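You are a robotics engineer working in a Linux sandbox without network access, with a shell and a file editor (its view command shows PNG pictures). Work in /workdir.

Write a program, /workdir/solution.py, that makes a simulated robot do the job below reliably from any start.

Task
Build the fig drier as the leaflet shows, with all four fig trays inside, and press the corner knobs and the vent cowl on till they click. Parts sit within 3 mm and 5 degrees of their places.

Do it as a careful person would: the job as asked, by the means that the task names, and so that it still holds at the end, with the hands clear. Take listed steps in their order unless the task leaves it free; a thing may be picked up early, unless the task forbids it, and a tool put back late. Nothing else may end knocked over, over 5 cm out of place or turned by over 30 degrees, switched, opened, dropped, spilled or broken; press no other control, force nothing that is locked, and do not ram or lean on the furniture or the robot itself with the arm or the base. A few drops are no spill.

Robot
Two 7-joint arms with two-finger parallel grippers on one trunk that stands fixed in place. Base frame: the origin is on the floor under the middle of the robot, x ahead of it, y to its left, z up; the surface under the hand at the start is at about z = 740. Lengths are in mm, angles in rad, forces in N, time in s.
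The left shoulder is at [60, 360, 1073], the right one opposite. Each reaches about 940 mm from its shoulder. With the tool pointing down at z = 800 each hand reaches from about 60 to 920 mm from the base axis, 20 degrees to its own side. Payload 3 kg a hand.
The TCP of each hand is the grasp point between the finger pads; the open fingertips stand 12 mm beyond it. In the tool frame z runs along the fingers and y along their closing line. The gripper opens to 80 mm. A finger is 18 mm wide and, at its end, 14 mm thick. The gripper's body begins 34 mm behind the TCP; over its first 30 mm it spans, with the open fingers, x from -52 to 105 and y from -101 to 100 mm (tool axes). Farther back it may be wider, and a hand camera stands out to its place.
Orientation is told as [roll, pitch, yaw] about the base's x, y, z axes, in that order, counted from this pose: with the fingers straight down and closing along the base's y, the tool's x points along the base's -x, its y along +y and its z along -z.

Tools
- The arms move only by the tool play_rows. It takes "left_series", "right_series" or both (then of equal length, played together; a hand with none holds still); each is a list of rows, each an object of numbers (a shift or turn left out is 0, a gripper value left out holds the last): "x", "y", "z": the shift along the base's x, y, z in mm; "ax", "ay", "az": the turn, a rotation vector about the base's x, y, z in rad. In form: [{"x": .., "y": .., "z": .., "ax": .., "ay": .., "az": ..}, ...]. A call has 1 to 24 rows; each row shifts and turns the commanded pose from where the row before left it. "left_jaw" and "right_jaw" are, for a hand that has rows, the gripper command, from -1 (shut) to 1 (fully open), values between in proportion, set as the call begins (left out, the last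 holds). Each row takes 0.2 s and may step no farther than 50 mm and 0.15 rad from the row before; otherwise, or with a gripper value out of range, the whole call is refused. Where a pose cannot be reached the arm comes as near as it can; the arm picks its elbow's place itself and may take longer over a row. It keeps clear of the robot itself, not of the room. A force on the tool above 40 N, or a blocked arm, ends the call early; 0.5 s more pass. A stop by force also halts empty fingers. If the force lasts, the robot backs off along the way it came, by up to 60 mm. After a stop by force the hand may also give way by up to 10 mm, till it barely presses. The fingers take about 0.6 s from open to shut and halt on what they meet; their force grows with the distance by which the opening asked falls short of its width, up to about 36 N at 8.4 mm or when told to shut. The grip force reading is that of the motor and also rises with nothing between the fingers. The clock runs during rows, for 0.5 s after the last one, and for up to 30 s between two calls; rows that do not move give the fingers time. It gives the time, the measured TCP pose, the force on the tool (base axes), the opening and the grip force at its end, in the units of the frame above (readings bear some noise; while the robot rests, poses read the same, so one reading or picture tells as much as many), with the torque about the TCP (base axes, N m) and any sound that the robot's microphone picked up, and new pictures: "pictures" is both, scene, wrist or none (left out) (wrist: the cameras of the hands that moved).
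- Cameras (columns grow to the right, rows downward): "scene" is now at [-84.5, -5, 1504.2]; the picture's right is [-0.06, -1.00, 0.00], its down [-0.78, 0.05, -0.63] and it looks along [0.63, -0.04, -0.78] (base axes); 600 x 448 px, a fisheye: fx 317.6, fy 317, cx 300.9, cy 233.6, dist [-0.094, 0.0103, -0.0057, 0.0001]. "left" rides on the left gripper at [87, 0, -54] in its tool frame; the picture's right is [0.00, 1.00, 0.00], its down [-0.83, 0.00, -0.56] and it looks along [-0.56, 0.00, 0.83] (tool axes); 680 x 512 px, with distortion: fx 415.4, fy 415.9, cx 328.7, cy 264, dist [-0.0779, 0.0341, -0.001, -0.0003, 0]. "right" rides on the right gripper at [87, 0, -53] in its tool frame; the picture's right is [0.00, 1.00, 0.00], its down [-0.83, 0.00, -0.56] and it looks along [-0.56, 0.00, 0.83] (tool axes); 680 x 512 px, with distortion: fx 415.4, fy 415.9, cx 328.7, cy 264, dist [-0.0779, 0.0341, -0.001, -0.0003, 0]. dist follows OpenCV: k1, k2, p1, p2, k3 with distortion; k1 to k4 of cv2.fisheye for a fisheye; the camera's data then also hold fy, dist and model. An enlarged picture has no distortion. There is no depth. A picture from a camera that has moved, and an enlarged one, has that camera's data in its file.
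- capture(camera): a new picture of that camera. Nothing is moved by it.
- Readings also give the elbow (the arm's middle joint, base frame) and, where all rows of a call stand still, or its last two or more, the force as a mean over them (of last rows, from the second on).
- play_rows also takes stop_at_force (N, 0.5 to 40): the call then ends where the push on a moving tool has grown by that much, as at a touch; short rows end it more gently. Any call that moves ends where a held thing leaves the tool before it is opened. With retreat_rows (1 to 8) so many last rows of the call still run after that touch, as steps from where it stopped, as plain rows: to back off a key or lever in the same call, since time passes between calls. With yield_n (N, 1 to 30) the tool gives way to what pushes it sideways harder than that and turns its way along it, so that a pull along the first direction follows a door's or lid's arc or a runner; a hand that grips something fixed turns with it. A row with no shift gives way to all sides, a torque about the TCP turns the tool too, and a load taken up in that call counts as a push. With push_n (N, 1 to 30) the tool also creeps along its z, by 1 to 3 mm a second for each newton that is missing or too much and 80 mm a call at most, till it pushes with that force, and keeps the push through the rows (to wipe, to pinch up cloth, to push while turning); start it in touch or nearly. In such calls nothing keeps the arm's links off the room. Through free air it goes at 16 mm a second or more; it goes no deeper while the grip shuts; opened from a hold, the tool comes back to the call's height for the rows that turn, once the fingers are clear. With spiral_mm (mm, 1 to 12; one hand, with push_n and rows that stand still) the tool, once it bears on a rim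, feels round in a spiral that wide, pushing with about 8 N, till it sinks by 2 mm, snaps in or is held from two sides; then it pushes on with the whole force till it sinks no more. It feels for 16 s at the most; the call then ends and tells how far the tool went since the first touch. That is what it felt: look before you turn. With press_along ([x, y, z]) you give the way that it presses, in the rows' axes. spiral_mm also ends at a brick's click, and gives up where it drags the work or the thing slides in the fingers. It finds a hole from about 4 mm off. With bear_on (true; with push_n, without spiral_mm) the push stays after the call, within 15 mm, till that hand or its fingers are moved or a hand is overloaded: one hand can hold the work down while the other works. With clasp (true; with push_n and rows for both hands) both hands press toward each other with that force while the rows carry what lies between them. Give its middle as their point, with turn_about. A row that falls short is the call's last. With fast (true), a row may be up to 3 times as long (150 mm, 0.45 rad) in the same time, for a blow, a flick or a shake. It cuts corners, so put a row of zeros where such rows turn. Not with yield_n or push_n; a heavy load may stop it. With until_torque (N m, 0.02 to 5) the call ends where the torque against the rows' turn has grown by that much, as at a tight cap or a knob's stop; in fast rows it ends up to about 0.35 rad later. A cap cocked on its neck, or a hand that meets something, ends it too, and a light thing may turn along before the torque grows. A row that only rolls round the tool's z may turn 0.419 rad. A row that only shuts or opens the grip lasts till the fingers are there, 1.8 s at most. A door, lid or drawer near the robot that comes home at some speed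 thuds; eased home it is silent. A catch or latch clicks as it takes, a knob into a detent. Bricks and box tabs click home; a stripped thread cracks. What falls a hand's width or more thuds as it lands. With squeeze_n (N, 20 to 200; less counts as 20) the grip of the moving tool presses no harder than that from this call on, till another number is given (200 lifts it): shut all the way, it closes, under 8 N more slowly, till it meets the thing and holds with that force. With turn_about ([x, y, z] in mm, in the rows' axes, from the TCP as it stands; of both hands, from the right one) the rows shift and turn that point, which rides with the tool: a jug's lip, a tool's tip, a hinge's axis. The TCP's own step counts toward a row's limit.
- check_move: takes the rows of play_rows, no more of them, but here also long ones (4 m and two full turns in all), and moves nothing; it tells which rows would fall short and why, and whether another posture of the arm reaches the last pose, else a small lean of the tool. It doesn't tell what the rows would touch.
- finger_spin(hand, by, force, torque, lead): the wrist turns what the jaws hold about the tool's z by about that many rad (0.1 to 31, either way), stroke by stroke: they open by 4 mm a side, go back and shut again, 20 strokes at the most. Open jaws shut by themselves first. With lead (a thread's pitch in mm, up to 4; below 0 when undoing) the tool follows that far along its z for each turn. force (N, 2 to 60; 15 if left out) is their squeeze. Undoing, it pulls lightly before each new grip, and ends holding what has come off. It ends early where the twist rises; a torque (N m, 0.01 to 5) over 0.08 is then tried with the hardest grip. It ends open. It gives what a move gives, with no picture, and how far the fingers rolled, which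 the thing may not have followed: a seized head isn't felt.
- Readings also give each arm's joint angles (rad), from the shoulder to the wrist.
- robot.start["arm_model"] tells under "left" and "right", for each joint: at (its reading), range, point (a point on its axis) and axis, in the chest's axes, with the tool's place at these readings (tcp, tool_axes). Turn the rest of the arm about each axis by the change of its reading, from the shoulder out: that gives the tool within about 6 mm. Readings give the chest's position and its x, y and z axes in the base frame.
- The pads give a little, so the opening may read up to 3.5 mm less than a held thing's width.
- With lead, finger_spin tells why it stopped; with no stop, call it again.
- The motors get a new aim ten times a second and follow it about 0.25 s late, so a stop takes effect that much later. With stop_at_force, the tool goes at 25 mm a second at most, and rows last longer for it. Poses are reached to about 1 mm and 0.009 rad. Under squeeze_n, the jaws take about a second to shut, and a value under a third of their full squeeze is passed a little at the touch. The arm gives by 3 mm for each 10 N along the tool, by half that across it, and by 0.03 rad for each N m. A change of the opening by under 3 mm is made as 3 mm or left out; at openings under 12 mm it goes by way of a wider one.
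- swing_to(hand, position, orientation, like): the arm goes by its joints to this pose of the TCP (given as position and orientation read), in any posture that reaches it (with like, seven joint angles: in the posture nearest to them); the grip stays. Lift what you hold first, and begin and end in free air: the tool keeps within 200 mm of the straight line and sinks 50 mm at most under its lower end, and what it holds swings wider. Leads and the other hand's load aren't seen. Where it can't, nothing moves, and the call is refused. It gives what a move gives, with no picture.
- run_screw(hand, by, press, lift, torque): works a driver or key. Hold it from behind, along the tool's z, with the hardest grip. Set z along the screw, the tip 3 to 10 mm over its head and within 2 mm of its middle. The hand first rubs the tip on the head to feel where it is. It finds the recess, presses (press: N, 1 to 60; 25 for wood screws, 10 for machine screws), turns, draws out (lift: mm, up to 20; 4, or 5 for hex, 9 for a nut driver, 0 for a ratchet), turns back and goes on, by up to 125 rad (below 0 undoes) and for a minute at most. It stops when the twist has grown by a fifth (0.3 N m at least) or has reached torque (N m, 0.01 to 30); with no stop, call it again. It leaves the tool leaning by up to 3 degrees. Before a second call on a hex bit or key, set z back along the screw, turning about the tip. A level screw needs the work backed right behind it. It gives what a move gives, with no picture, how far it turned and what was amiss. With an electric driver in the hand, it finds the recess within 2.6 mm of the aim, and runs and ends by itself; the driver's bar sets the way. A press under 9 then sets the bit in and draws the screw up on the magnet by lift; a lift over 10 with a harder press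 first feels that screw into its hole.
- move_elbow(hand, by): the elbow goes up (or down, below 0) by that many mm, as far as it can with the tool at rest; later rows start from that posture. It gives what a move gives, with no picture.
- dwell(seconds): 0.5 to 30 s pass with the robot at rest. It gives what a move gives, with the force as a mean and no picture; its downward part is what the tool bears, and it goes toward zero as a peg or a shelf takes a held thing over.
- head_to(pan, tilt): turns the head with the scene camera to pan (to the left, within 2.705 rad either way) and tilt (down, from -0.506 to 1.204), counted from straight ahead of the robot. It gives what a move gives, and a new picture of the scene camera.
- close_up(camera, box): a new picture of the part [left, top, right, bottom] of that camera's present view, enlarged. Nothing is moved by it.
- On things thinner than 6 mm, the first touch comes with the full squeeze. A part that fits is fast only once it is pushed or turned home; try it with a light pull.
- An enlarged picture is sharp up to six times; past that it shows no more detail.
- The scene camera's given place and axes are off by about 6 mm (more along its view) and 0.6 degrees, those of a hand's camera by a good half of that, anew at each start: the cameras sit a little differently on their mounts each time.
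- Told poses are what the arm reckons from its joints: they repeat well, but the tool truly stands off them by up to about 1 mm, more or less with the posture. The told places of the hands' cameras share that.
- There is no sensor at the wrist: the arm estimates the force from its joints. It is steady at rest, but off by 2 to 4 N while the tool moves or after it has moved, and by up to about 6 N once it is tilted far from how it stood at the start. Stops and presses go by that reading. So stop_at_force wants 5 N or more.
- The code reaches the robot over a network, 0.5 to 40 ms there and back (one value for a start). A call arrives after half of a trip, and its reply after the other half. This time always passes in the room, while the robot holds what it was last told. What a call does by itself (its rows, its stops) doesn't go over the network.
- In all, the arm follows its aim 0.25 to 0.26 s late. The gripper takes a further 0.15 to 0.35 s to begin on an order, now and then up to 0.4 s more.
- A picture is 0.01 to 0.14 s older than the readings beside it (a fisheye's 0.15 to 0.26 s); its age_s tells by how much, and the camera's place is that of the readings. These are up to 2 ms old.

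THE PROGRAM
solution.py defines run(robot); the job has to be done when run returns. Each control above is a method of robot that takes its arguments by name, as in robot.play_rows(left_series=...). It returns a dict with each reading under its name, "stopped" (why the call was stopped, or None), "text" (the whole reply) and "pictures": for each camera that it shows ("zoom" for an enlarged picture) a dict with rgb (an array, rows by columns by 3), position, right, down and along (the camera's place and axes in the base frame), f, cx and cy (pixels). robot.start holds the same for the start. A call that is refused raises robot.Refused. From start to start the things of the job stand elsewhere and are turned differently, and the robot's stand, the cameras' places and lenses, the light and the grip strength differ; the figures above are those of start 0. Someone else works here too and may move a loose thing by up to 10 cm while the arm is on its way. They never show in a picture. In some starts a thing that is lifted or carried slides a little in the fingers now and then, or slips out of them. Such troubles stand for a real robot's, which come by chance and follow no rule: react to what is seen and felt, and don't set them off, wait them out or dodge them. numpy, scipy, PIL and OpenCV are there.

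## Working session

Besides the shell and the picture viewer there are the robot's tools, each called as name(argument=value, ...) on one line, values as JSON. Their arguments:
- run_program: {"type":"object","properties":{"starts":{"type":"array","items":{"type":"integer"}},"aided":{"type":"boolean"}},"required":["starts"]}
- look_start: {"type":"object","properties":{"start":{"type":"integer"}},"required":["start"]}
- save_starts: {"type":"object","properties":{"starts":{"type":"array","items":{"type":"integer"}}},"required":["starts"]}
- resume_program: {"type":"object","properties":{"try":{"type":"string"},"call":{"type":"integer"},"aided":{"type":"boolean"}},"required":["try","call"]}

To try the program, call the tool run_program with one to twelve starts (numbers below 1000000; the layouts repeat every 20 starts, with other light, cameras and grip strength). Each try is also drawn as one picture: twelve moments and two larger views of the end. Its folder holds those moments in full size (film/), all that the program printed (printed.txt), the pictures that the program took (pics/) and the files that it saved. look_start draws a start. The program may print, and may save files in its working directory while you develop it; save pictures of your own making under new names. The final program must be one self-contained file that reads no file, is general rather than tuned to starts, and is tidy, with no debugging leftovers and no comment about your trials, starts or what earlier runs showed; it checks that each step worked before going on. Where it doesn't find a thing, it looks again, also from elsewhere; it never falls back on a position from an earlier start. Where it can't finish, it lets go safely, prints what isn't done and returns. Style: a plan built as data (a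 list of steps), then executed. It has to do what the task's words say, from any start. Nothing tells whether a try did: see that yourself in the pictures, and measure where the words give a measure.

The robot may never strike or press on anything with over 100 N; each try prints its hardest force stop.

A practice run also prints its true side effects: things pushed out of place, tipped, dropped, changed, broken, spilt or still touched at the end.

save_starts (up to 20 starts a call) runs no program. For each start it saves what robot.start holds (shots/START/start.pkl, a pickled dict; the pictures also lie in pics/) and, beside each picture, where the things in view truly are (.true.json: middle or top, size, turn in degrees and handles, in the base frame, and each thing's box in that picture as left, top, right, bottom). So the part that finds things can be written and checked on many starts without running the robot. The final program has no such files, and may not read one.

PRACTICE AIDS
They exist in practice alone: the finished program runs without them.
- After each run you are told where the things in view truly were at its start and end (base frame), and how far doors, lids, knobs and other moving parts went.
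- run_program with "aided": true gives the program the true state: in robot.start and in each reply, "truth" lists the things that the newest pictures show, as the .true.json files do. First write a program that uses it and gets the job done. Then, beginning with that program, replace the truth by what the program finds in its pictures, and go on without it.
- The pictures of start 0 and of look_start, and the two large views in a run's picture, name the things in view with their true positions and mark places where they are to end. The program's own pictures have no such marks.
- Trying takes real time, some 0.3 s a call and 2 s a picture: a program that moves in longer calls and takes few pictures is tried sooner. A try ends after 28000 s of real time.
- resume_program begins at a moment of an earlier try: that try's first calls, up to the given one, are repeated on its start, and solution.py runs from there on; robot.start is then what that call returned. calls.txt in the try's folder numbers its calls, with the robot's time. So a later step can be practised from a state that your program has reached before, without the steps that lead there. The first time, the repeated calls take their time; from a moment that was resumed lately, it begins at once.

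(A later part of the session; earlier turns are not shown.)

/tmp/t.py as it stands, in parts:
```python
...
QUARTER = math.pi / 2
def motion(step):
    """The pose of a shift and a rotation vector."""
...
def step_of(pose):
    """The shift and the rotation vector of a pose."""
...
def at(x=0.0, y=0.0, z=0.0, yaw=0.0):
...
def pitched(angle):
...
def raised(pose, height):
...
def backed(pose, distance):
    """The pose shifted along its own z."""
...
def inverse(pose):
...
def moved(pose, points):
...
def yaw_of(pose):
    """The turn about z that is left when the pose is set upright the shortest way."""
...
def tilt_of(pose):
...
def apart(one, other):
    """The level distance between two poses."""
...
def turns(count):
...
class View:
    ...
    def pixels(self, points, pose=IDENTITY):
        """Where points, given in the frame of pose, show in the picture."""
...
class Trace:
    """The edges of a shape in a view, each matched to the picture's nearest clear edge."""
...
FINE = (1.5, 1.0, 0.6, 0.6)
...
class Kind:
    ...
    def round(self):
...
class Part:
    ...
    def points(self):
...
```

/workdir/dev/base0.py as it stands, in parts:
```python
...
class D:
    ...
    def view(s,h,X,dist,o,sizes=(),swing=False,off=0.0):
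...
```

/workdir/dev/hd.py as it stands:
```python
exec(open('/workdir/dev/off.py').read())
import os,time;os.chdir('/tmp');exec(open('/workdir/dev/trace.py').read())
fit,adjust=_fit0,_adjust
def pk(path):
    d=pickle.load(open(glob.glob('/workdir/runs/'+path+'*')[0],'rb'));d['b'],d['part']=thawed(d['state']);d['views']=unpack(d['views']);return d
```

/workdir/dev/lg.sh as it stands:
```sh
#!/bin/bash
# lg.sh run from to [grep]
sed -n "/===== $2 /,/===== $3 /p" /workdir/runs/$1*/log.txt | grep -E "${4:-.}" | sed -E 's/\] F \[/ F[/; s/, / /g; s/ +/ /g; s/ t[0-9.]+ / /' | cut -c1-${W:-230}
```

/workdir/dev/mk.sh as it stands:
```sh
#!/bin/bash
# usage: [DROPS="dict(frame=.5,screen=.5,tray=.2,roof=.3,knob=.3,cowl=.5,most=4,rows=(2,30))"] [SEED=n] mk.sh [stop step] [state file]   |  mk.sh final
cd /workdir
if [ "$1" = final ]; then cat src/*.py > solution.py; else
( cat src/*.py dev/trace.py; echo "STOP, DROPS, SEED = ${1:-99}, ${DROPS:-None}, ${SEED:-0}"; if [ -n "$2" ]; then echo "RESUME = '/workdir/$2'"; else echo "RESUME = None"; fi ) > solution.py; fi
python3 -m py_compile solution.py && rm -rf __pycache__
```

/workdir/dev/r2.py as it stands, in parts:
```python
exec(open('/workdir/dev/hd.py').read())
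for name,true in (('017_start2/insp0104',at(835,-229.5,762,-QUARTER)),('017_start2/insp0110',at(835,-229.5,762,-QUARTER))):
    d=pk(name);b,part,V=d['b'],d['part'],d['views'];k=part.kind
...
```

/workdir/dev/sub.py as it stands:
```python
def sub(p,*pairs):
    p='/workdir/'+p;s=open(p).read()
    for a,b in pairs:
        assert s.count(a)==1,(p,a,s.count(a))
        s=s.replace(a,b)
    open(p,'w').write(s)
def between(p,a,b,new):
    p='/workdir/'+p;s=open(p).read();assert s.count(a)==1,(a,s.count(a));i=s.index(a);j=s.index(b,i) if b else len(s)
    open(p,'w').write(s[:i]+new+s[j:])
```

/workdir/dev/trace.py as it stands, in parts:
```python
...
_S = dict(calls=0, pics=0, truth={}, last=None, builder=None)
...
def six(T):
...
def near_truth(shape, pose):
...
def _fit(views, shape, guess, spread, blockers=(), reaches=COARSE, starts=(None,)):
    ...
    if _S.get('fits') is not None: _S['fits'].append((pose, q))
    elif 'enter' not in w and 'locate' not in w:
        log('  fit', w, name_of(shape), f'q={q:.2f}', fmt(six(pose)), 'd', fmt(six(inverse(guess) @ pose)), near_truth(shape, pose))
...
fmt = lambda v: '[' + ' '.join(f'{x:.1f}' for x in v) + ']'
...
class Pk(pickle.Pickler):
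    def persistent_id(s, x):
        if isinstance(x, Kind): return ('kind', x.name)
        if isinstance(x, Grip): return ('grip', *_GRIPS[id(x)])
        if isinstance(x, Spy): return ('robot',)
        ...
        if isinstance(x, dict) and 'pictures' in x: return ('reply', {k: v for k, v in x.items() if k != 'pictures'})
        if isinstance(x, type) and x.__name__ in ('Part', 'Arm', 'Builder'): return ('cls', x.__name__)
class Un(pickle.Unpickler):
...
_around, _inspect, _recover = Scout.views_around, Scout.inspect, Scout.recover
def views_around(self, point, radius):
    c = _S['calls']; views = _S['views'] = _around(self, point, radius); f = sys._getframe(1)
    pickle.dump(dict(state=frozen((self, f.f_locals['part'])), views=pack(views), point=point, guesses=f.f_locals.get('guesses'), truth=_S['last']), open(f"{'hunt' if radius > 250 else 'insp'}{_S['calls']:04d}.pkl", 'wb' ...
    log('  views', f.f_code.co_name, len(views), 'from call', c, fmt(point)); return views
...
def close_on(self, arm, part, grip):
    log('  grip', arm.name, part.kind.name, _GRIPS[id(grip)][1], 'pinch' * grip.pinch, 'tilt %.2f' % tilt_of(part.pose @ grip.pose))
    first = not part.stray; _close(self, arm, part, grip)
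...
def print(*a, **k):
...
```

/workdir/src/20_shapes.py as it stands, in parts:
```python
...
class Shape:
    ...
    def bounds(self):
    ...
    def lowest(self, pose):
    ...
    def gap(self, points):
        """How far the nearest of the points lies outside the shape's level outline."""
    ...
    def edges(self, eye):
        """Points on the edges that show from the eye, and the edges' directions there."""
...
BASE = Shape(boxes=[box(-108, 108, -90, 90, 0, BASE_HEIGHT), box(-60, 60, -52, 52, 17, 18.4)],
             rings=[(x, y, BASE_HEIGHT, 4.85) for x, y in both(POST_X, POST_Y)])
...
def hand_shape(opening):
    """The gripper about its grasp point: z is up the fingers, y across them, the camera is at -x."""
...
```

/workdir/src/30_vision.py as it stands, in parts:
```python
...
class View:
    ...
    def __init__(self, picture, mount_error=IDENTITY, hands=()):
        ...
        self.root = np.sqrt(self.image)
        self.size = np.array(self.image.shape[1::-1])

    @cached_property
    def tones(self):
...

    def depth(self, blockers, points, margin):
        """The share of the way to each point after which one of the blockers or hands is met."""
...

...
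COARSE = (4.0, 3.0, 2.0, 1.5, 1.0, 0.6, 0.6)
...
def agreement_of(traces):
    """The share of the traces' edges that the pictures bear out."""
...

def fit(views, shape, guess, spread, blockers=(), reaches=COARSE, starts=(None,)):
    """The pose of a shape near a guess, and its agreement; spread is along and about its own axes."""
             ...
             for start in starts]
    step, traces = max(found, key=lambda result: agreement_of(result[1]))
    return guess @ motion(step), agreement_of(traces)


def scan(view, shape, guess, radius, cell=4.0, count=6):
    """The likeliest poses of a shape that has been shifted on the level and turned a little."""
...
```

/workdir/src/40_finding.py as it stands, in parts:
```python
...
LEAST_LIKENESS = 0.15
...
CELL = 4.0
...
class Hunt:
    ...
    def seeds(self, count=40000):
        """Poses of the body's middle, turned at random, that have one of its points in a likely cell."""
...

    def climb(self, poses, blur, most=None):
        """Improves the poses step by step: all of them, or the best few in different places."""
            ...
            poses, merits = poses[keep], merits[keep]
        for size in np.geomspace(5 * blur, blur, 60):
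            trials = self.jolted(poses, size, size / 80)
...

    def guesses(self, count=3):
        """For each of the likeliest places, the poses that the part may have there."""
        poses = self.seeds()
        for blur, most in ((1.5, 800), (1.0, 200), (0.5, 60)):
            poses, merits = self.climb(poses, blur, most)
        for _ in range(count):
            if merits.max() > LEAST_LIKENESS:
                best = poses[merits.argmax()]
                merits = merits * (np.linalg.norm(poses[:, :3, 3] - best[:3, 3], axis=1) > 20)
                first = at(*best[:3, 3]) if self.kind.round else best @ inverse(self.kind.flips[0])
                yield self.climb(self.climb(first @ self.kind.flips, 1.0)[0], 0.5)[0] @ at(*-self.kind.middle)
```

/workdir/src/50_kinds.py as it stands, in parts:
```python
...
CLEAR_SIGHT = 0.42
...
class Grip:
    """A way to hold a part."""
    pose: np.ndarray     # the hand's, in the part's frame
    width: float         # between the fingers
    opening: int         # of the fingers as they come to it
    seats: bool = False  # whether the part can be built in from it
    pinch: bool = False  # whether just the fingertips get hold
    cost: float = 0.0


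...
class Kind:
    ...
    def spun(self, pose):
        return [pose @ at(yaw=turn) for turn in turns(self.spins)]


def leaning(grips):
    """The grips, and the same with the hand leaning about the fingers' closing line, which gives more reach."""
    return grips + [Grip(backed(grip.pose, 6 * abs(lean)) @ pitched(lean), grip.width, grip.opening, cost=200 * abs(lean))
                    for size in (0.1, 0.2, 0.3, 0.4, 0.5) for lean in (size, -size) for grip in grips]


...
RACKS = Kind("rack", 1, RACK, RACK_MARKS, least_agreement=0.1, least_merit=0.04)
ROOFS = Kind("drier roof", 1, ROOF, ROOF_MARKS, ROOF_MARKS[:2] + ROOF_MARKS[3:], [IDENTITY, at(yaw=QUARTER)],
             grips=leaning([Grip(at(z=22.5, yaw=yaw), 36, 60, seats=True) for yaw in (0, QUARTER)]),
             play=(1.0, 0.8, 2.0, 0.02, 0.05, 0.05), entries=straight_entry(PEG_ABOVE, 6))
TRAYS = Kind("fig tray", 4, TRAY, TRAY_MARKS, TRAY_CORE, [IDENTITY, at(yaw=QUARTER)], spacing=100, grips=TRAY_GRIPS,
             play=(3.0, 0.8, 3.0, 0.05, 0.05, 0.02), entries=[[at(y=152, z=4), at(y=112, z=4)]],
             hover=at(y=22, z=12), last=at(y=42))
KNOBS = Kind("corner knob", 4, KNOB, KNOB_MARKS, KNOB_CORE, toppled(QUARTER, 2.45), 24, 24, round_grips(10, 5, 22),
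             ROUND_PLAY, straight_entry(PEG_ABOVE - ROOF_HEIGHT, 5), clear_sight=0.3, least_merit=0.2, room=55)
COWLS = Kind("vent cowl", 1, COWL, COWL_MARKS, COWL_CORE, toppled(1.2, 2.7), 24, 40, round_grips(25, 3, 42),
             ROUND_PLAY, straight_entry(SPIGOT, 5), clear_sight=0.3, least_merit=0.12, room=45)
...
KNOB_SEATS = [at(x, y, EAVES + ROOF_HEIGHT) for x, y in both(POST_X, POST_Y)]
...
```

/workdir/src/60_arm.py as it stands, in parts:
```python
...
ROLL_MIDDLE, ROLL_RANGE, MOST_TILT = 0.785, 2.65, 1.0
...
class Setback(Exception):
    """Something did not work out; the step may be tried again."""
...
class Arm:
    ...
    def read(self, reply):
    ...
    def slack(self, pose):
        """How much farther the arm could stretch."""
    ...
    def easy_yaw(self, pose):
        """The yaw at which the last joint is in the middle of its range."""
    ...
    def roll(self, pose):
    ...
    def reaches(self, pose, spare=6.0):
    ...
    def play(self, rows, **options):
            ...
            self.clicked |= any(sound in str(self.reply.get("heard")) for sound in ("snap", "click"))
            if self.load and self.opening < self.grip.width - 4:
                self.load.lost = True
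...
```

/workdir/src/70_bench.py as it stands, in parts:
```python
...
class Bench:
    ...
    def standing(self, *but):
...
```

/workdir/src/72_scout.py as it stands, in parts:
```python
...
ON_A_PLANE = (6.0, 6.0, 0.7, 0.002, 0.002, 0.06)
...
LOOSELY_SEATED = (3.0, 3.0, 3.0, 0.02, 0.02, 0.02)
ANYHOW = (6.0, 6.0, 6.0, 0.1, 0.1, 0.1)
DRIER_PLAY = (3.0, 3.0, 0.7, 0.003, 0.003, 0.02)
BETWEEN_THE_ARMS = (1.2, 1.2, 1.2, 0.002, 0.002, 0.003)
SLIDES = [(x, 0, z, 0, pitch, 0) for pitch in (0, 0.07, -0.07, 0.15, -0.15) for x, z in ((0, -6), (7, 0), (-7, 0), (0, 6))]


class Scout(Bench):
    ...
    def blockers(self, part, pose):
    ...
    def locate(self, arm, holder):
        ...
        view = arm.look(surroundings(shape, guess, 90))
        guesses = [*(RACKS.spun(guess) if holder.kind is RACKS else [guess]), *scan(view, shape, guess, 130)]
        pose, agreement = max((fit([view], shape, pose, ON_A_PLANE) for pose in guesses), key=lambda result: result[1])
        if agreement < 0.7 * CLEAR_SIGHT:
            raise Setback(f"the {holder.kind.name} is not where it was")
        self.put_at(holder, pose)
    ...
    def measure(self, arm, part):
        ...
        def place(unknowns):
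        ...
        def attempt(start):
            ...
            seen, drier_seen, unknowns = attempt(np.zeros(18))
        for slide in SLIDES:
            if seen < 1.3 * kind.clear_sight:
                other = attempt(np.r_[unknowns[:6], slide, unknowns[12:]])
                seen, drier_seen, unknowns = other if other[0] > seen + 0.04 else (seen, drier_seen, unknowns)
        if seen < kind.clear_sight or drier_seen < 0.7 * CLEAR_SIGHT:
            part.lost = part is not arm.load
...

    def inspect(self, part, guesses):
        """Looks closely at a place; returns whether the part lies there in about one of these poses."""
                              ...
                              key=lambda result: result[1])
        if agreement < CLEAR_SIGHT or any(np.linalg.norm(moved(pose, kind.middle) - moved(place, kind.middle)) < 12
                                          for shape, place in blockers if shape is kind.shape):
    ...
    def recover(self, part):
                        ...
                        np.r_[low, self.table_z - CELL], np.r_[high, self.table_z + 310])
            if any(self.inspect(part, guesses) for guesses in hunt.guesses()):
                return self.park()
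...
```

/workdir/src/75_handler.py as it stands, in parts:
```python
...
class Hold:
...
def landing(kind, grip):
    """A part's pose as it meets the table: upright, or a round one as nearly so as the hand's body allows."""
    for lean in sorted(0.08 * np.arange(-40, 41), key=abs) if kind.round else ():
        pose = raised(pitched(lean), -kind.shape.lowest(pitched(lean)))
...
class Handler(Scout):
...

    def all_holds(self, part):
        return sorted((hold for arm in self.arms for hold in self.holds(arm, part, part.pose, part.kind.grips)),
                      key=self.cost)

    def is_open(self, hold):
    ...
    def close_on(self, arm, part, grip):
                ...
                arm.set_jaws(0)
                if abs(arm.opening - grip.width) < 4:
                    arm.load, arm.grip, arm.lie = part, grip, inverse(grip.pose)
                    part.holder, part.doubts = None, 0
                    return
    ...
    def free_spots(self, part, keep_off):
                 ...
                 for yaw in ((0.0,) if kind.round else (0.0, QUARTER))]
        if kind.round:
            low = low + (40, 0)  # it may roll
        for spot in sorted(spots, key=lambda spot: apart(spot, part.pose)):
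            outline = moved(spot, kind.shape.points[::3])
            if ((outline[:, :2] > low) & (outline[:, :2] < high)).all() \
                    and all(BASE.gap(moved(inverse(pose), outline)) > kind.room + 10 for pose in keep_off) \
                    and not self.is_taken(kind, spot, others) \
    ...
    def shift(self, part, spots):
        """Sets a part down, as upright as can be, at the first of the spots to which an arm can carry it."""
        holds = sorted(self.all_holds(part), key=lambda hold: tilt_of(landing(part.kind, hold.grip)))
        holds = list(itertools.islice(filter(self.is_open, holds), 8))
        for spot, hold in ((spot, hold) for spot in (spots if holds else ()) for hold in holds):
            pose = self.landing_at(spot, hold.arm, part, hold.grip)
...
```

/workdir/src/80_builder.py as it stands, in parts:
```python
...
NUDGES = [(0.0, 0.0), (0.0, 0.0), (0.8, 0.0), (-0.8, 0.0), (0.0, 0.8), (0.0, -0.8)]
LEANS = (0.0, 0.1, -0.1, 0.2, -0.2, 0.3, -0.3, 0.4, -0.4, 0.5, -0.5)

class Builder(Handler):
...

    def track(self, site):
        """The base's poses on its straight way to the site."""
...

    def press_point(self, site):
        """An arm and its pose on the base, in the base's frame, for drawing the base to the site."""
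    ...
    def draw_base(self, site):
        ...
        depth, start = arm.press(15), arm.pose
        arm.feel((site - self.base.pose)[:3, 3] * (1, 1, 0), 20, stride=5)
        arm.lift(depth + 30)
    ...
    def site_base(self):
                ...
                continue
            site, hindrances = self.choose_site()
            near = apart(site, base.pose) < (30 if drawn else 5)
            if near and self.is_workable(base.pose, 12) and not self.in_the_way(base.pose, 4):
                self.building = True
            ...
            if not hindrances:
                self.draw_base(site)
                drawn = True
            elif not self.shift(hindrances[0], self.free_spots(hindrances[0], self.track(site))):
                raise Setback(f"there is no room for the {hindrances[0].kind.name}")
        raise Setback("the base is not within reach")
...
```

```bash
cd /workdir && cat > dev/r3.py <<'E'
exec(open('/workdir/dev/hd.py').read())
def edge_maps(view, blur):
    C=view.__dict__.setdefault('C',{})
    if 'e' not in C:
        slopes = np.stack([cv2.Sobel(view.root, -1, *order, scale=0.25) for order in ((1, 0), (0, 1))], -1)
        e = np.minimum([np.linalg.norm(slopes @ np.float32((math.cos(t), math.sin(t))), axis=2) for t in np.arange(8) * math.pi / 8], 1.0)
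        C['e']=e-np.roll(e,4,0)
    k=round(blur)
    if k not in C: C[k]=np.array([cv2.GaussianBlur(x,(0,0),max(k,.5))-W*cv2.blur(x,(6*k+9,6*k+9)) for x in C['e']])
    return C[k]
def scan2(views,shape,guess,spread,blockers,N=4000,rounds=((3,400),(2,100),(1,20)),its=12):
    rng=np.random.default_rng(0);mid=shape.bounds.mean(0);spread=np.array(spread)
    T=[Trace(v,shape,guess,blockers,1.0) for v in views]
    S=[]
    for t in T:
        some=rng.permutation(len(t.points))[:600//len(views)]
        if len(some): S.append((t.view,t.points[some]-mid,np.round(np.arctan2(*t.across[some].T[::-1]) * 8 / math.pi).astype(int) % 8,t.scale.mean()))
    c=guess@at(*mid)
    def score(steps,blur):
        R=Rotation.from_rotvec(steps[:,3:]).as_matrix();tot=0
        for v,P,b,sc in S:
            px=np.clip(v.pixels((R@P.T).swapaxes(1,2)+steps[:,None,:3],c)+.5,0,v.size-1).astype(int)
            tot=tot+edge_maps(v,blur*sc)[b,px[...,1],px[...,0]].sum(1)
        return tot/600
    X=rng.normal(size=(N,6))*spread
    for blur,most in rounds:
        s=score(X,blur);o=np.argsort(-s)[:most];X,s=X[o],s[o]
        for i in range(its):
            Y=X+rng.normal(size=X.shape)*blur*np.array([1,1,1,1/80,1/80,1/80])*.7;u=score(Y,blur);m=u>s;X[m]=Y[m];s[m]=u[m]
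    i=s.argmax();return c@motion(X[i])@at(*-mid),s[i]
for W in (0,1):
  for name,true in (('017_start2/insp0104',at(835,-229.5,762,-QUARTER)),('022_start10/insp0125',at(557.5,64.6,758,math.radians(-5))),('022_start10/insp0142',at(557.5,64.6,758,math.radians(-5)))):
    d=pk(name);b,part,V=d['b'],d['part'],d['views'];k=part.kind
    bl=b.blockers(part,true);true,q=fit(V,k.shape,true,ANYHOW,bl,FINE);c=at(*k.middle)
    print(name,'true',q,scan2(V,k.shape,true,[.1]*3+[.001]*3,bl,N=20,its=2)[1])
    for g in d['guesses']:
        e=six(inverse(true@c)@g@c)
        if np.abs(e[3:]).max()>30 and np.abs(e[3:]).max()<170: continue
        t0=time.time();p,s=scan2(V,k.shape,g,[8,8,8,.1,.1,.1],bl);t1=time.time()
        p,q=fit(V,k.shape,p,ANYHOW,bl,(2,*FINE))
        print(fmt(e),'->',fmt(six(inverse(true@c)@p@c)),round(s,2),round(q,2),f'{t1-t0:.1f}s')
E
python3 dev/r3.py
```

```text
017_start2/insp0104 true 0.7487653493881226 0.25321868
[-3.6 5.3 0.6 0.4 6.3 -174.7] -> [-4.7 0.7 0.0 -11.2 -0.9 179.3] 0.12 0.35 0.5s
[4.4 8.5 0.9 3.8 -1.0 6.7] -> [0.0 0.0 -0.0 -0.0 -0.0 -0.0] 0.21 0.75 0.4s
[-4.7 6.0 -0.4 10.2 -179.5 -7.2] -> [16.7 -9.5 1.2 2.7 -178.4 3.7] 0.13 0.3 0.4s
[3.4 8.4 -1.7 -174.8 -10.0 -1.6] -> [-0.2 0.0 1.7 -180.0 0.1 -0.1] 0.17 0.55 0.4s
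022_start10/insp0125 true 0.5679826140403748 0.32834506
[-10.1 -5.5 3.3 176.2 2.7 -11.8] -> [0.4 -0.1 -5.1 179.9 0.0 -0.1] 0.27 0.42 0.4s
[-17.2 -1.1 -6.9 1.0 -173.8 2.1] -> [-12.2 0.2 -18.6 0.0 -166.9 0.2] 0.17 0.26 0.4s
[-9.6 -0.1 -7.3 -0.5 4.1 0.4] -> [0.0 0.0 -0.0 0.0 -0.0 0.0] 0.32 0.57 0.4s
[-18.4 0.6 -4.8 -12.9 -1.7 -178.9] -> [-12.9 6.3 -12.7 -7.1 16.0 -168.7] 0.16 0.24 0.4s
022_start10/insp0142 true 0.6654107570648193 0.34049106
[-17.5 0.1 -4.7 -12.1 -4.8 -177.7] -> [-14.1 -0.2 0.1 -1.3 -0.2 -179.9] 0.17 0.36 0.5s
[-18.6 -1.8 -12.0 -1.9 13.4 3.1] -> [-0.0 -0.0 -0.0 0.0 0.0 -0.0] 0.22 0.66 0.4s
[-16.7 -0.6 -6.6 2.5 -175.3 -0.9] -> [0.6 1.1 -2.0 -1.6 -168.0 0.9] 0.18 0.26 0.4s
[-9.6 -3.3 4.7 176.3 3.5 -12.6] -> [0.3 0.0 -5.0 180.0 0.2 -0.0] 0.26 0.4 0.4s
017_start2/insp0104 true 0.7487653493881226 0.1422334
[-3.6 5.3 0.6 0.4 6.3 -174.7] -> [-15.3 0.1 0.1 -4.9 0.1 -177.9] 0.06 0.34 0.4s
[4.4 8.5 0.9 3.8 -1.0 6.7] -> [0.0 0.0 -0.0 -0.0 -0.0 -0.0] 0.12 0.75 0.4s
[-4.7 6.0 -0.4 10.2 -179.5 -7.2] -> [-11.9 0.3 5.5 0.0 -177.6 2.0] 0.07 0.46 0.4s
[3.4 8.4 -1.7 -174.8 -10.0 -1.6] -> [-0.2 0.0 -3.9 180.0 -0.0 0.2] 0.08 0.57 0.4s
022_start10/insp0125 true 0.5679826140403748 0.16106963
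[-10.1 -5.5 3.3 176.2 2.7 -11.8] -> [0.3 -0.1 -5.0 179.9 0.0 -0.2] 0.08 0.42 0.4s
[-17.2 -1.1 -6.9 1.0 -173.8 2.1] -> [-11.7 0.6 6.2 -5.2 -177.0 0.2] 0.05 0.27 0.5s
[-9.6 -0.1 -7.3 -0.5 4.1 0.4] -> [0.0 -0.0 -0.0 0.0 -0.0 0.0] 0.15 0.56 0.4s
[-18.4 0.6 -4.8 -12.9 -1.7 -178.9] -> [-8.8 -0.4 -0.8 -4.8 0.3 179.8] 0.06 0.32 0.4s
022_start10/insp0142 true 0.6654107570648193 0.15923028
[-17.5 0.1 -4.7 -12.1 -4.8 -177.7] -> [-6.6 -0.1 -0.1 -7.7 0.3 179.3] 0.06 0.32 0.5s
[-18.6 -1.8 -12.0 -1.9 13.4 3.1] -> [0.0 0.0 0.0 -0.0 -0.0 0.0] 0.15 0.67 0.4s
[-16.7 -0.6 -6.6 2.5 -175.3 -0.9] -> [-11.1 0.4 4.5 -3.4 -179.0 -0.2] 0.06 0.31 0.4s
[-9.6 -3.3 4.7 176.3 3.5 -12.6] -> [0.4 0.0 -5.1 180.0 0.1 0.0] 0.1 0.4 0.4s
```

```bash
cd /workdir && cat > /tmp/e.py <<'E'
exec(open('/workdir/dev/sub.py').read())
between('src/30_vision.py','def scan(view, shape',None,'''def scan(views, shape, guess, spread, blockers=(), count=4000):
    """Like fit, for a guess that may be far off: tries many poses against blurred edges and improves the best."""
    random, middle = np.random.default_rng(0), shape.bounds.mean(0)
    pivot, samples = guess @ at(*middle), []
    for trace in (Trace(view, shape, guess, blockers, 1.0) for view in views):
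        some = random.permutation(len(trace.points))[:300 if len(views) < 3 else 120]
        ways = np.round(np.arctan2(*trace.across[some].T[::-1]) * 8 / math.pi).astype(int) % 8
        samples += [(trace.view, trace.points[some] - middle, ways, trace.scale.mean())] if len(some) else []

    def merits(steps, blur):
        total = np.zeros(len(steps))
        for view, points, ways, scale in samples:
            places = points @ Rotation.from_rotvec(-steps[:, 3:]).as_matrix() + steps[:, None, :3]
            pixels = np.clip(view.pixels(places, pivot) + 1, 0, view.size - 1).astype(int) // 2
            total += view.edges(blur * scale)[ways, pixels[..., 1], pixels[..., 0]].sum(1)
        return total

    steps = spread * random.normal(size=(count, 6))
    for blur, most in ((3.0, 400), (2.0, 100), (1.0, 20)):
        scores = np.concatenate([merits(some, blur) for some in np.array_split(steps, 1 + len(steps) // 2000)])
        steps, scores = steps[np.argsort(-scores)[:most]], -np.sort(-scores)[:most]
        stride = np.minimum(spread, 0.7 * blur * np.repeat((1.0, 1 / (shape.bounds[1] - middle).max()), 3))
        for _ in range(12):
            trials = steps + stride * random.normal(size=steps.shape)
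            gains = np.maximum(merits(trials, blur) - scores, 0)
            steps, scores = np.where(gains[:, None] > 0, trials, steps), scores + gains
    found = pivot @ motion(steps[scores.argmax()]) @ at(*-middle)
    return fit(views, shape, found, np.minimum(spread, (3, 3, 3, 0.1, 0.1, 0.1)), blockers, COARSE[2:])


''')
sub('src/30_vision.py',('''        self.size = np.array(self.image.shape[1::-1])
''','''        self.size = np.array(self.image.shape[1::-1])
        self.blurred = {}
'''),('''    def depth(self, blockers, points, margin):''','''    def edges(self, blur):
        """For eight directions, at half the size, how much an edge across that direction stands out nearby."""
        blur = max(1, round(blur / 2))
        if blur not in self.blurred:
            slopes = np.stack([cv2.Sobel(self.root, -1, *order, scale=0.25) for order in ((1, 0), (0, 1))], -1)
            maps = np.array([cv2.pyrDown(np.minimum(np.linalg.norm(slopes @ way, axis=2), 1))
                             for way in np.float32(circle(1, 0, 16))[:8, :2]])
            self.blurred[blur] = np.array([cv2.GaussianBlur(edge, (0, 0), blur - 0.5) - cv2.blur(edge, (6 * blur + 3,) * 2)
                                           for edge in maps - np.roll(maps, 4, 0)])
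        return self.blurred[blur]

    def depth(self, blockers, points, margin):'''))
between('src/40_finding.py','''    def guesses(self, count=3):''',None,'''    def guesses(self, count=3):
        """The likeliest poses, each in another place."""
        poses = self.seeds()
        for blur, most in ((1.5, 800), (1.0, 200), (0.5, 60)):
            poses, merits = self.climb(poses, blur, most)
        for _ in range(count):
            if merits.max() > LEAST_LIKENESS:
                best = poses[merits.argmax()]
                merits = merits * (np.linalg.norm(poses[:, :3, 3] - best[:3, 3], axis=1) > 30)
                yield best @ at(*-self.kind.middle)


''')
between('src/40_finding.py','''    def climb(self, poses, blur, most=None):''','''        for size in np.geomspace''','''    def climb(self, poses, blur, most):
        """Improves the best few poses, in different places, step by step."""
        grids = {name: ndimage.gaussian_filter(grid, blur) for name, grid in self.grids.items()}
        merits = self.merits(grids, poses)
        order = np.argsort(-merits)
        keep = order[np.sort(np.unique(poses[order, :3, 3] // (CELL * blur), axis=0, return_index=True)[1])[:most]]
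        poses, merits = poses[keep], merits[keep]
''')
sub('src/50_kinds.py',('''        return [pose @ at(yaw=turn) for turn in turns(self.spins)]
''','''        return [pose @ at(yaw=turn) for turn in turns(self.spins)]

    def flipped(self, pose):
        """Poses about the same middle that are easily taken for this one."""
        centre = pose @ at(*self.middle)
        centre = at(*centre[:3, 3]) if self.round else centre @ inverse(self.flips[0])
        return [centre @ flip @ at(*-self.middle) for flip in self.flips]
'''))
between('src/72_scout.py','''        guesses = [*(RACKS.spun''','''        if agreement < 0.7 * CLEAR_SIGHT:
            raise Setback(f"the {holder''','''        fits = [fit([view], shape, pose, ON_A_PLANE) for pose in (RACKS.spun(guess) if holder.kind is RACKS else [guess])]
        pose, agreement = best_of(*fits, scan([view], shape, guess, MOVED, count=40000))
''')
sub('src/72_scout.py',('''ANYHOW = (6.0, 6.0, 6.0, 0.1, 0.1, 0.1)
''','''MOVED = (60.0, 60.0, 0.7, 0.002, 0.002, 0.2)
ANYHOW = (8.0, 8.0, 8.0, 0.12, 0.12, 0.12)
'''),('''SLIDES = [(x, 0, z, 0, pitch, 0) for pitch in (0, 0.07, -0.07, 0.15, -0.15) for x, z in ((0, -6), (7, 0), (-7, 0), (0, 6))]
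''',''),
('''        for slide in SLIDES:
            if seen < 1.3 * kind.clear_sight:
                other = attempt(np.r_[unknowns[:6], slide, unknowns[12:]])
                seen, drier_seen, unknowns = other if other[0] > seen + 0.04 else (seen, drier_seen, unknowns)
''','''        for spread in (np.divide(ANYHOW, 2), ANYHOW):
            if seen < 1.5 * kind.clear_sight:
                slid = scan([near, far], kind.shape, guess, spread, [(shape, place(unknowns)[0])])[0]
                other = attempt(np.r_[unknowns[:6], step_of(inverse(pivot) @ slid @ inverse(guess) @ pivot), unknowns[12:]])
                seen, drier_seen, unknowns = other if other[0] > seen + 0.04 else (seen, drier_seen, unknowns)
'''))
between('src/72_scout.py','''    def inspect(self, part, guesses):''','''        if agreement < CLEAR_SIGHT or any(''','''    def inspect(self, part, guess):
        """Looks closely at a place; returns whether the part lies there, about as guessed or turned over."""
        kind, before = part.kind, part.pose
        views = self.views_around(moved(guess, kind.middle), np.linalg.norm(kind.shape.bounds[1] - kind.middle) + 25)
        pose, agreement, blockers = guess, 0.0, self.blockers(part, guess)
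        for _ in range(2):
            pose, agreement = best_of((pose, agreement), *(scan(views, kind.shape, start, ANYHOW, blockers)
                                                           for start in kind.flipped(pose)))
''')
sub('src/72_scout.py',("if any(self.inspect(part, guesses) for guesses in hunt.guesses()):","if any(self.inspect(part, guess) for guess in hunt.guesses()):"))
sub('src/30_vision.py',('''    step, traces = max(found, key=lambda result: agreement_of(result[1]))
    return guess @ motion(step), agreement_of(traces)
''','''    return best_of(*((guess @ motion(step), agreement_of(traces)) for step, traces in found))
'''),('''def fit(views, shape, guess''','''def best_of(*fits):
    return max(fits, key=lambda result: result[1])


def fit(views, shape, guess'''))
# base: two legs
between('src/80_builder.py','''    def track(self, site):''','''    def press_point''','''    def track(self, *stops):
        """The base's poses on its way through these stops."""
        return [at(*(share * (end - start)[:3, 3])) @ start
                for start, end in zip((self.base.pose, *stops), stops) for share in np.linspace(0, 1, 9)]

    def in_the_way(self, stops, spare):
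        backs = [inverse(pose) for pose in self.track(*stops)]
        found = []
        for part in self.standing(self.base):
            if any(apart(part.pose, stop) < 300 for stop in (self.base.pose, *stops)):
                points = moved(part.pose, part.kind.shape.points[::4])
                gaps = [BASE.gap(moved(back, points)) for back in backs]
                if min(gaps) < min(spare, gaps[0] - 1) or gaps[-1] < part.kind.room + spare - 8:
                    found.append(part)
        return found

    def choose_site(self):
        """The stops on the base's way to the handiest place to build at, and the parts that have to make way."""
        base, options = self.base.pose, []
        edge = self.known_area[0, 0] + base[0, 3] - self.base.points()[:, 0].min()
        for x, y in itertools.product(np.arange(edge - 30, 760, 10), base[1, 3] + np.arange(-120, 121, 10)):
            site = at(x, y, base[2, 3], yaw_of(base))
            beyond = sum(self.right.slack(site @ raised(seat, 30)) < 15 for seat in KNOB_SEATS)
            cost = apart(site, base) + 5 * max(0.0, edge - x) + 50 * beyond
            options += [(cost, [site]), (cost + 60, [at(base[0, 3] - x) @ site, site])]
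        best = (math.inf, None, [])
        for cost, stops in sorted(options, key=lambda option: option[0]):
            if cost < best[0] and self.is_workable(stops[-1], 22):
                hindrances = self.in_the_way(stops, 12)
                cost += sum(HINDRANCES.get(part.kind, math.inf) for part in hindrances)
                if cost < best[0]:
                    best = (cost, stops, hindrances)
        if best[1] is None:
            raise Setback("there is no room to build the drier")
        return best[1:]

''')
sub('src/80_builder.py',("LEANS = (","HINDRANCES = {KNOBS: 250, COWLS: 250, TRAYS: 250, ROOFS: 800}  # what it is worth, in mm of way, to leave them be\nLEANS = ("),
("            site, hindrances = self.choose_site()\n            near = apart(site, base.pose)","            stops, hindrances = self.choose_site()\n            near = apart(stops[-1], base.pose)"),
("not self.in_the_way(base.pose, 4)","not self.in_the_way([base.pose], 4)"),
("                self.draw_base(site)\n","                self.draw_base(stops[0])\n"),
("self.track(site))):\n                raise","self.track(*stops))):\n                raise"),
("(1, 1, 0), 20, stride=5)","(1, 1, 0), 30, stride=5)"))
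# rough holds
sub('src/75_handler.py',('''    def all_holds(self, part):
        return sorted((hold for arm in self.arms for hold in self.holds(arm, part, part.pose, part.kind.grips)),
                      key=self.cost)
''','''    def rough_holds(self, arm, part):
        """Ways to get hold of a round part just to move it, however it lies and however tight its place."""
        points, middle = part.points(), moved(part.pose, part.kind.middle)
        for lean, yaw in itertools.product((0.0, 0.1, 0.2, 0.3, 0.45), turns(36)):
            hand = at(*middle, arm.easy_yaw(part.pose) + arm.side * ROLL_MIDDLE) @ pitched(-lean) @ at(yaw=yaw)
            width = np.ptp(points @ hand[:3, 1])
            opening = round(width) + 10
            hand = backed(hand, max(3.0, points[:, 2].min() + 2 - hand_shape(opening).lowest(hand)))
            if arm.reaches(hand):
                yield Hold(arm, part, part.pose, Grip(inverse(part.pose) @ hand, width, opening, cost=10 * width + 200 * lean,
                                                      rough=at(*-part.pose[:2, 3], -points[:, 2].min()) @ part.pose))

    def all_holds(self, part):
        holds = [hold for arm in self.arms for hold in self.holds(arm, part, part.pose, part.kind.grips)]
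        holds += [hold for arm in self.arms if part.kind.round for hold in self.rough_holds(arm, part)]
        return sorted(holds, key=self.cost)
'''),
('''    for lean in sorted(0.08''','''    if grip.rough is not None:
        return grip.rough
    for lean in sorted(0.08'''),
('''        holds = sorted(self.all_holds(part), key=lambda hold: tilt_of(landing(part.kind, hold.grip)))
''','''        holds = sorted(self.all_holds(part),
                       key=lambda hold: tilt_of(landing(part.kind, hold.grip)) + 4 * (hold.grip.rough is not None))
'''),
('''                if abs(arm.opening - grip.width) < 4:
                    arm.load, arm.grip, arm.lie = part, grip, inverse(grip.pose)
''','''                if abs(arm.opening - grip.width) < (4 if grip.rough is None else 10):
                    arm.load, arm.grip, arm.lie = part, grip, inverse(grip.pose)
'''))
sub('src/50_kinds.py',('''    pose: np.ndarray     # the hand's, in the part's frame
    width: float         # between the fingers
    opening: int         # of the fingers as they come to it
    seats: bool = False  # whether the part can be built in from it
    pinch: bool = False  # whether just the fingertips get hold
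''','''    pose: np.ndarray          # the hand's, in the part's frame
    width: float              # between the fingers
    opening: int              # of the fingers as they come to it
    seats: bool = False       # whether the part can be built in from it
    pinch: bool = False       # whether just the fingertips get hold
    rough: np.ndarray = None  # how the part lay, if it is only to be set down like that elsewhere
'''))
sub('src/60_arm.py',("self.opening < self.grip.width - 4:","self.opening < min(self.grip.width - 4, 15):"))
# tracer
sub('dev/trace.py',("if isinstance(x, Grip): return","if isinstance(x, Grip) and id(x) in _GRIPS: return"),("('Part', 'Arm', 'Builder')","('Part', 'Arm', 'Builder', 'Grip')"),
("_GRIPS[id(grip)][1]","_GRIPS.get(id(grip), (0, 'rough'))[1]"),("guesses=f.f_locals.get('guesses')","guess=f.f_locals.get('guess')"),
("    elif 'enter' not in w and 'locate' not in w:","    elif 'enter' not in w and 'locate' not in w and 'scan' not in w:"))
E
python3 /tmp/e.py && python3 dev/names.py && cat > dev/r4.py <<'E'
exec(open('/workdir/dev/hd.py').read())
for name in sys.argv[1:]:
    d=pk(name);b,part,V=d['b'],d['part'],d['views'];k=part.kind;_S['last']=d['truth']
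    b.views_around=lambda *a:V;_S['views']=V
    t0=time.time();g=d.get('guess');g=d['guesses'][0] if g is None else g
    ok=_inspect(b,part,g);print(name,ok,fmt(six(part.pose)),fmt(moved(part.pose,k.middle)),near_truth(k.shape,part.pose),fit(V,k.shape,part.pose,ANYHOW,b.blockers(part,part.pose),FINE)[1],f'{time.time()-t0:.0f}s')
E
python3 dev/r4.py 017_start2/insp0104 017_start2/insp0110 022_start10/insp0125 022_start10/insp0142 022_start10/insp0167 022_start2/insp0418
```

```text
undefined set()
unused set()
unknown attrs set()
long [1200, 1456, 1688] lines 2011
017_start2/insp0104 True [835.1 -229.4 762.3 0.2 -0.1 -90.1] [834.8 -235.9 835.3] true [835.0, -236.0] z748.0 yaw90.0 tilt0 0.7512620091438293 6s
017_start2/insp0110 True [835.0 -229.6 762.0 0.1 -0.1 -90.1] [834.9 -236.2 835.0] true [835.0, -236.0] z748.0 yaw90.0 tilt0 0.7444441318511963 7s
022_start10/insp0125 True [557.7 64.1 759.3 -0.0 0.0 -5.0] [564.2 63.6 832.3] true [564.0, 64.0] z744.0 yaw175.0 tilt0 0.5683614611625671 15s
022_start10/insp0142 True [557.7 63.8 759.2 -0.1 -0.0 -5.0] [564.2 63.3 832.2] true [564.0, 64.0] z744.0 yaw175.0 tilt0 0.6658080816268921 14s
022_start10/insp0167 True [556.9 63.9 759.2 -0.0 0.0 -5.0] [563.5 63.4 832.1] true [564.0, 64.0] z744.0 yaw175.0 tilt0 0.5680063366889954 14s
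022_start2/insp0418 True [654.0 -228.8 750.8 44.6 79.0 8.0] [663.1 -232.9 750.7] true [663.0, -233.0] z735.0 yaw66.0 tilt90 0.5899644051161077 21s
```

```bash
cd /workdir && cat > /tmp/e.py <<'E'
exec(open('/workdir/dev/sub.py').read())
sub('src/75_handler.py',('''        if kind.round:
            low = low + (40, 0)  # it may roll
''','''        room = kind.room + 10
        if kind.round and tilt_of(part.pose) > 0.1:  # it may roll, and the hand may have to take it from any side
            low, room = low + (40, 0), 125
'''),("> kind.room + 10 for pose","> room for pose"))
E
python3 /tmp/e.py; grep -H "===== 4 " runs/022_start{9,13}/log.txt; grep -H "===== 17 " runs/022_start{12,2}/log.txt; ls runs/022_start{2,10}/{lost,found}* | head -4; dev/mk.sh 6 runs/022_start13/state04.pkl
```

```text
runs/022_start9/log.txt:40 ===== 4 draw the base within reach 71s
runs/022_start13/log.txt:40 ===== 4 draw the base within reach 80s
runs/022_start12/log.txt:426 ===== 17 press corner knob 4 on till it clicks 539s
runs/022_start2/log.txt:458 ===== 17 press corner knob 4 on till it clicks 564s
runs/022_start10/lost0092.pkl
runs/022_start10/lost0315.pkl
runs/022_start10/lost0536.pkl
runs/022_start10/lost0742.pklls: cannot access 'runs/022_start10/found*': No such file or directory
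```

resume_program(try="022_start13", call=40, aided=true)

```text
start 13: the program ran to its end; ended at 1404 s after 699 calls; force stops 0; side effects: none; picture: runs/023_start13/film.png
truly, at the start (base frame, mm): drier base middle [767.0, 49.0, 749.0], turned -86.0 degrees; side frame middle [835.0, -136.0, 835.0], turned 90.0 degrees; side frame middle [835.0, -284.0, 835.0], turned -90.0 degrees; fly screen middle [835.0, -180.0, 815.0], turned 0.0 degrees; fly screen middle [835.0, -230.0, 815.0], turned 0.0 degrees; fig tray middle [605.0, 268.0, 749.0], turned -80.0 degrees; fig tray middle [589.0, 481.0, 749.0], turned 91.0 degrees; fig tray middle [790.0, 266.0, 749.0], turned -83.0 degrees; fig tray middle [778.0, 494.0, 749.0], turned -59.0 degrees; drier roof middle [636.0, -235.0, 752.0], turned -91.0 degrees; corner knob middle [773.0, -377.0, 750.0], turned 41.0 degrees; corner knob middle [627.0, -5.0, 750.0], turned -96.0 degrees; corner knob middle [713.0, -489.0, 750.0], turned 144.0 degrees; corner knob middle [615.0, -486.0, 750.0], turned 115.0 degrees; vent cowl middle [652.0, -390.0, 758.0], turned -135.0 degrees
truly, at the end (base frame, mm): drier base middle [649.0, 25.0, 749.0], turned -86.0 degrees; side frame middle [643.0, 102.0, 831.0], turned 94.0 degrees; side frame middle [835.0, -284.0, 835.0], turned -90.0 degrees; fly screen middle [835.0, -180.0, 815.0], turned 0.0 degrees; fly screen middle [835.0, -230.0, 815.0], turned 0.0 degrees; fig tray middle [605.0, 268.0, 749.0], turned -80.0 degrees; fig tray middle [589.0, 481.0, 749.0], turned 91.0 degrees; fig tray middle [790.0, 266.0, 749.0], turned -83.0 degrees; fig tray middle [778.0, 494.0, 749.0], turned -59.0 degrees; drier roof middle [636.0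, -235.0, 752.0], turned -91.0 degrees; corner knob middle [574.0, -394.0, 750.0], turned -124.0 degrees; vent cowl middle [652.0, -390.0, 758.0], turned -135.0 degrees
draw the base within reach: the base is not within reach
draw the base within reach: the base is not within reach
draw the base within reach: the base is not within reach
draw the base within reach: the base is not within reach
```

```bash
cd /workdir && dev/lg.sh 023_start13 4 5 'feel<draw_base . (1|2)[0-9] |sight<draw' | cut -c1-170 | head -14;  dev/lg.sh 023_start13 4 5 'feel<draw_base . (1|2)[0-9] |sight<draw' | cut -c1-170 | tail -6; for s in 2 10 11 12; do dev/lg.sh 022_start$s 4 5 'feel<draw_base . [0-9]+ \[ *-[0-9]|press<' | cut -c1-170 | tail -3; done; python3 dev/mt.py 023_start13 2 1 $(grep 'sight<draw' runs/023_start13/log.txt | head -2 | cut -d' ' -f1)
```

```text
67 fit sight<draw_base BASE q=0.95 [767.5 49.6 741.2 -0.1 0.0 94.0] d [-0.5 0.6 0.7 -0.0 0.1 -0.1] true [767.0 49.0] z740.0 yaw-86.0 tilt0
79 fit sight<draw_base BASE q=0.95 [767.3 49.8 741.0 -0.1 0.0 94.1] d [0.3 0.7 0.4 -0.0 0.1 -0.0] true [766.0 49.0] z740.0 yaw-86.0 tilt0
91 fit sight<draw_base BASE q=0.93 [767.0 49.7 741.4 -0.1 0.0 94.1] d [0.5 0.4 0.6 -0.0 0.1 -0.0] true [766.0 49.0] z740.0 yaw-86.0 tilt0
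103 fit sight<draw_base BASE q=0.96 [766.6 50.1 741.0 -0.1 0.0 94.1] d [0.7 0.3 0.3 -0.0 0.1 0.0] true [766.0 49.0] z740.0 yaw-86.0 tilt0
114 fit sight<draw_base BASE q=0.97 [760.2 48.0 741.2 -0.1 0.0 94.0] d [0.2 0.4 0.8 -0.0 0.1 0.0] true [760.0 47.0] z740.0 yaw-86.0 tilt0
126 fit sight<draw_base BASE q=0.95 [759.6 47.7 741.6 -0.1 0.0 94.0] d [0.2 0.7 0.8 -0.0 0.1 -0.0] true [759.0 47.0] z740.0 yaw-86.0 tilt0
137 fit sight<draw_base BASE q=0.96 [759.8 47.6 741.2 -0.1 0.0 94.0] d [0.3 0.2 0.7 -0.0 0.1 0.0] true [759.0 47.0] z740.0 yaw-86.0 tilt0
148 fit sight<draw_base BASE q=0.91 [753.9 45.8 741.0 -0.1 0.0 94.2] d [1.0 1.0 0.5 -0.0 0.1 -0.0] true [753.0 44.0] z740.0 yaw-86.0 tilt0
159 fit sight<draw_base BASE q=0.96 [753.6 45.1 741.7 -0.1 0.0 94.2] d [0.1 0.6 1.0 -0.0 0.1 -0.0] true [753.0 44.0] z740.0 yaw-86.0 tilt0
170 fit sight<draw_base BASE q=0.94 [752.9 45.1 741.1 -0.1 0.0 94.3] d [0.3 0.6 0.8 0.0 0.1 -0.1] true [752.0 44.0] z740.0 yaw-86.0 tilt0
181 fit sight<draw_base BASE q=0.93 [752.7 45.0 741.3 -0.1 0.0 94.3] d [0.4 0.3 1.0 -0.0 0.1 -0.0] true [752.0 44.0] z740.0 yaw-86.0 tilt0
193 fit sight<draw_base BASE q=0.93 [752.0 45.3 741.0 -0.1 0.0 94.3] d [0.5 0.3 0.5 -0.0 0.1 -0.0] true [751.0 44.0] z740.0 yaw-86.0 tilt0
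204 fit sight<draw_base BASE q=0.93 [751.4 44.9 741.4 -0.1 -0.0 94.3] d [0.5 0.5 0.7 -0.1 0.1 -0.1] true [750.0 44.0] z740.0 yaw-86.0 tilt0
218 fit sight<draw_base BASE q=0.89 [749.8 44.6 738.3 -0.0 -0.0 94.6] d [0.3 1.5 -2.3 -0.1 0.0 0.2] true [750.0 44.0] z740.0 yaw-86.0 tilt0
631 fit sight<draw_base BASE q=0.96 [677.4 28.7 738.3 -0.0 -0.0 91.3] d [0.4 1.5 -2.6 -0.0 -0.0 0.2] true [678.0 27.0] z740.0 yaw-89.0 tilt0
646 fit sight<draw_base BASE q=0.95 [671.6 29.7 738.4 -0.0 -0.0 92.4] d [0.7 1.4 -1.9 -0.0 0.0 0.2] true [672.0 29.0] z740.0 yaw-88.0 tilt0
661 fit sight<draw_base BASE q=0.95 [668.4 27.7 738.4 -0.0 -0.0 92.8] d [0.2 1.5 -2.2 -0.0 0.0 0.2] true [669.0 27.0] z740.0 yaw-87.0 tilt0
676 fit sight<draw_base BASE q=0.94 [667.5 27.5 738.4 -0.0 -0.0 92.8] d [0.2 1.4 -2.2 -0.0 0.0 0.2] true [668.0 27.0] z740.0 yaw-87.0 tilt0
691 fit sight<draw_base BASE q=0.94 [661.5 25.2 738.5 -0.0 0.0 93.1] d [0.8 2.0 -2.2 0.0 0.0 0.3] true [662.0 24.0] z740.0 yaw-87.0 tilt0
706 fit sight<draw_base BASE q=0.95 [654.4 26.6 738.3 -0.1 -0.0 94.1] d [0.7 1.6 -2.3 -0.0 0.0 0.2] true [655.0 25.0] z740.0 yaw-86.0 tilt0
47 press<draw_base r 3 [ 0. 0. -3.] -> [733.0 -80.4 770.7] [0.0 -0.007 0.4 F[-4.8 -0.6 6.8] w 80.0 
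48 press<draw_base r 3 [ 0. 0. -3.] -> [733.1 -80.4 770.7] [0.0 -0.007 0.4 F[-7.5 -2.0 12.6] w 80.0 
49 press<draw_base r 3 [ 0. 0. -3.] -> [733.1 -80.4 770.7] [0.0 -0.005 0.4 F[-10.2 -3.3 18.3] w 80.0 
47 press<draw_base l 3 [ 0. 0. -3.] -> [776.5 114.9 769.8] [0.0 0.0 -0.33 F[-4.0 2.4 4.8] w 80.0 
48 press<draw_base l 3 [ 0. 0. -3.] -> [776.5 114.9 769.8] [0.0 0.0 -0.33 F[-7.0 3.6 10.2] w 80.0 
49 press<draw_base l 3 [ 0. 0. -3.] -> [776.6 114.9 769.8] [0.0 0.0 -0.33 F[-9.7 4.4 15.4] w 80.0 
47 press<draw_base l 3 [ 0. 0. -3.] -> [765.4 105.2 770.5] [0.0 0.0 -0.348 F[-1.9 0.7 5.9] w 80.0 
48 press<draw_base l 3 [ 0. 0. -3.] -> [765.4 105.2 770.5] [0.0 0.0 -0.348 F[-4.6 2.0 11.0] w 80.0 
49 press<draw_base l 3 [ 0. 0. -3.] -> [765.4 105.2 770.5] [0.0 0.0 -0.348 F[-7.5 3.2 16.5] w 80.0 
67 press<draw_base r 3 [ 0. 0. -3.] -> [756.0 -19.0 770.3] [0.002 -0.002 0.454 F[-3.0 -1.8 5.5] w 79.9 
68 press<draw_base r 3 [ 0. 0. -3.] -> [756.0 -19.0 770.3] [0.002 -0.002 0.454 F[-5.2 -3.1 10.5] w 79.9 
69 press<draw_base r 3 [ 0. 0. -3.] -> [756.0 -19.0 770.3] [0.002 -0.002 0.454 F[-8.0 -4.6 16.2] w 79.9 
```

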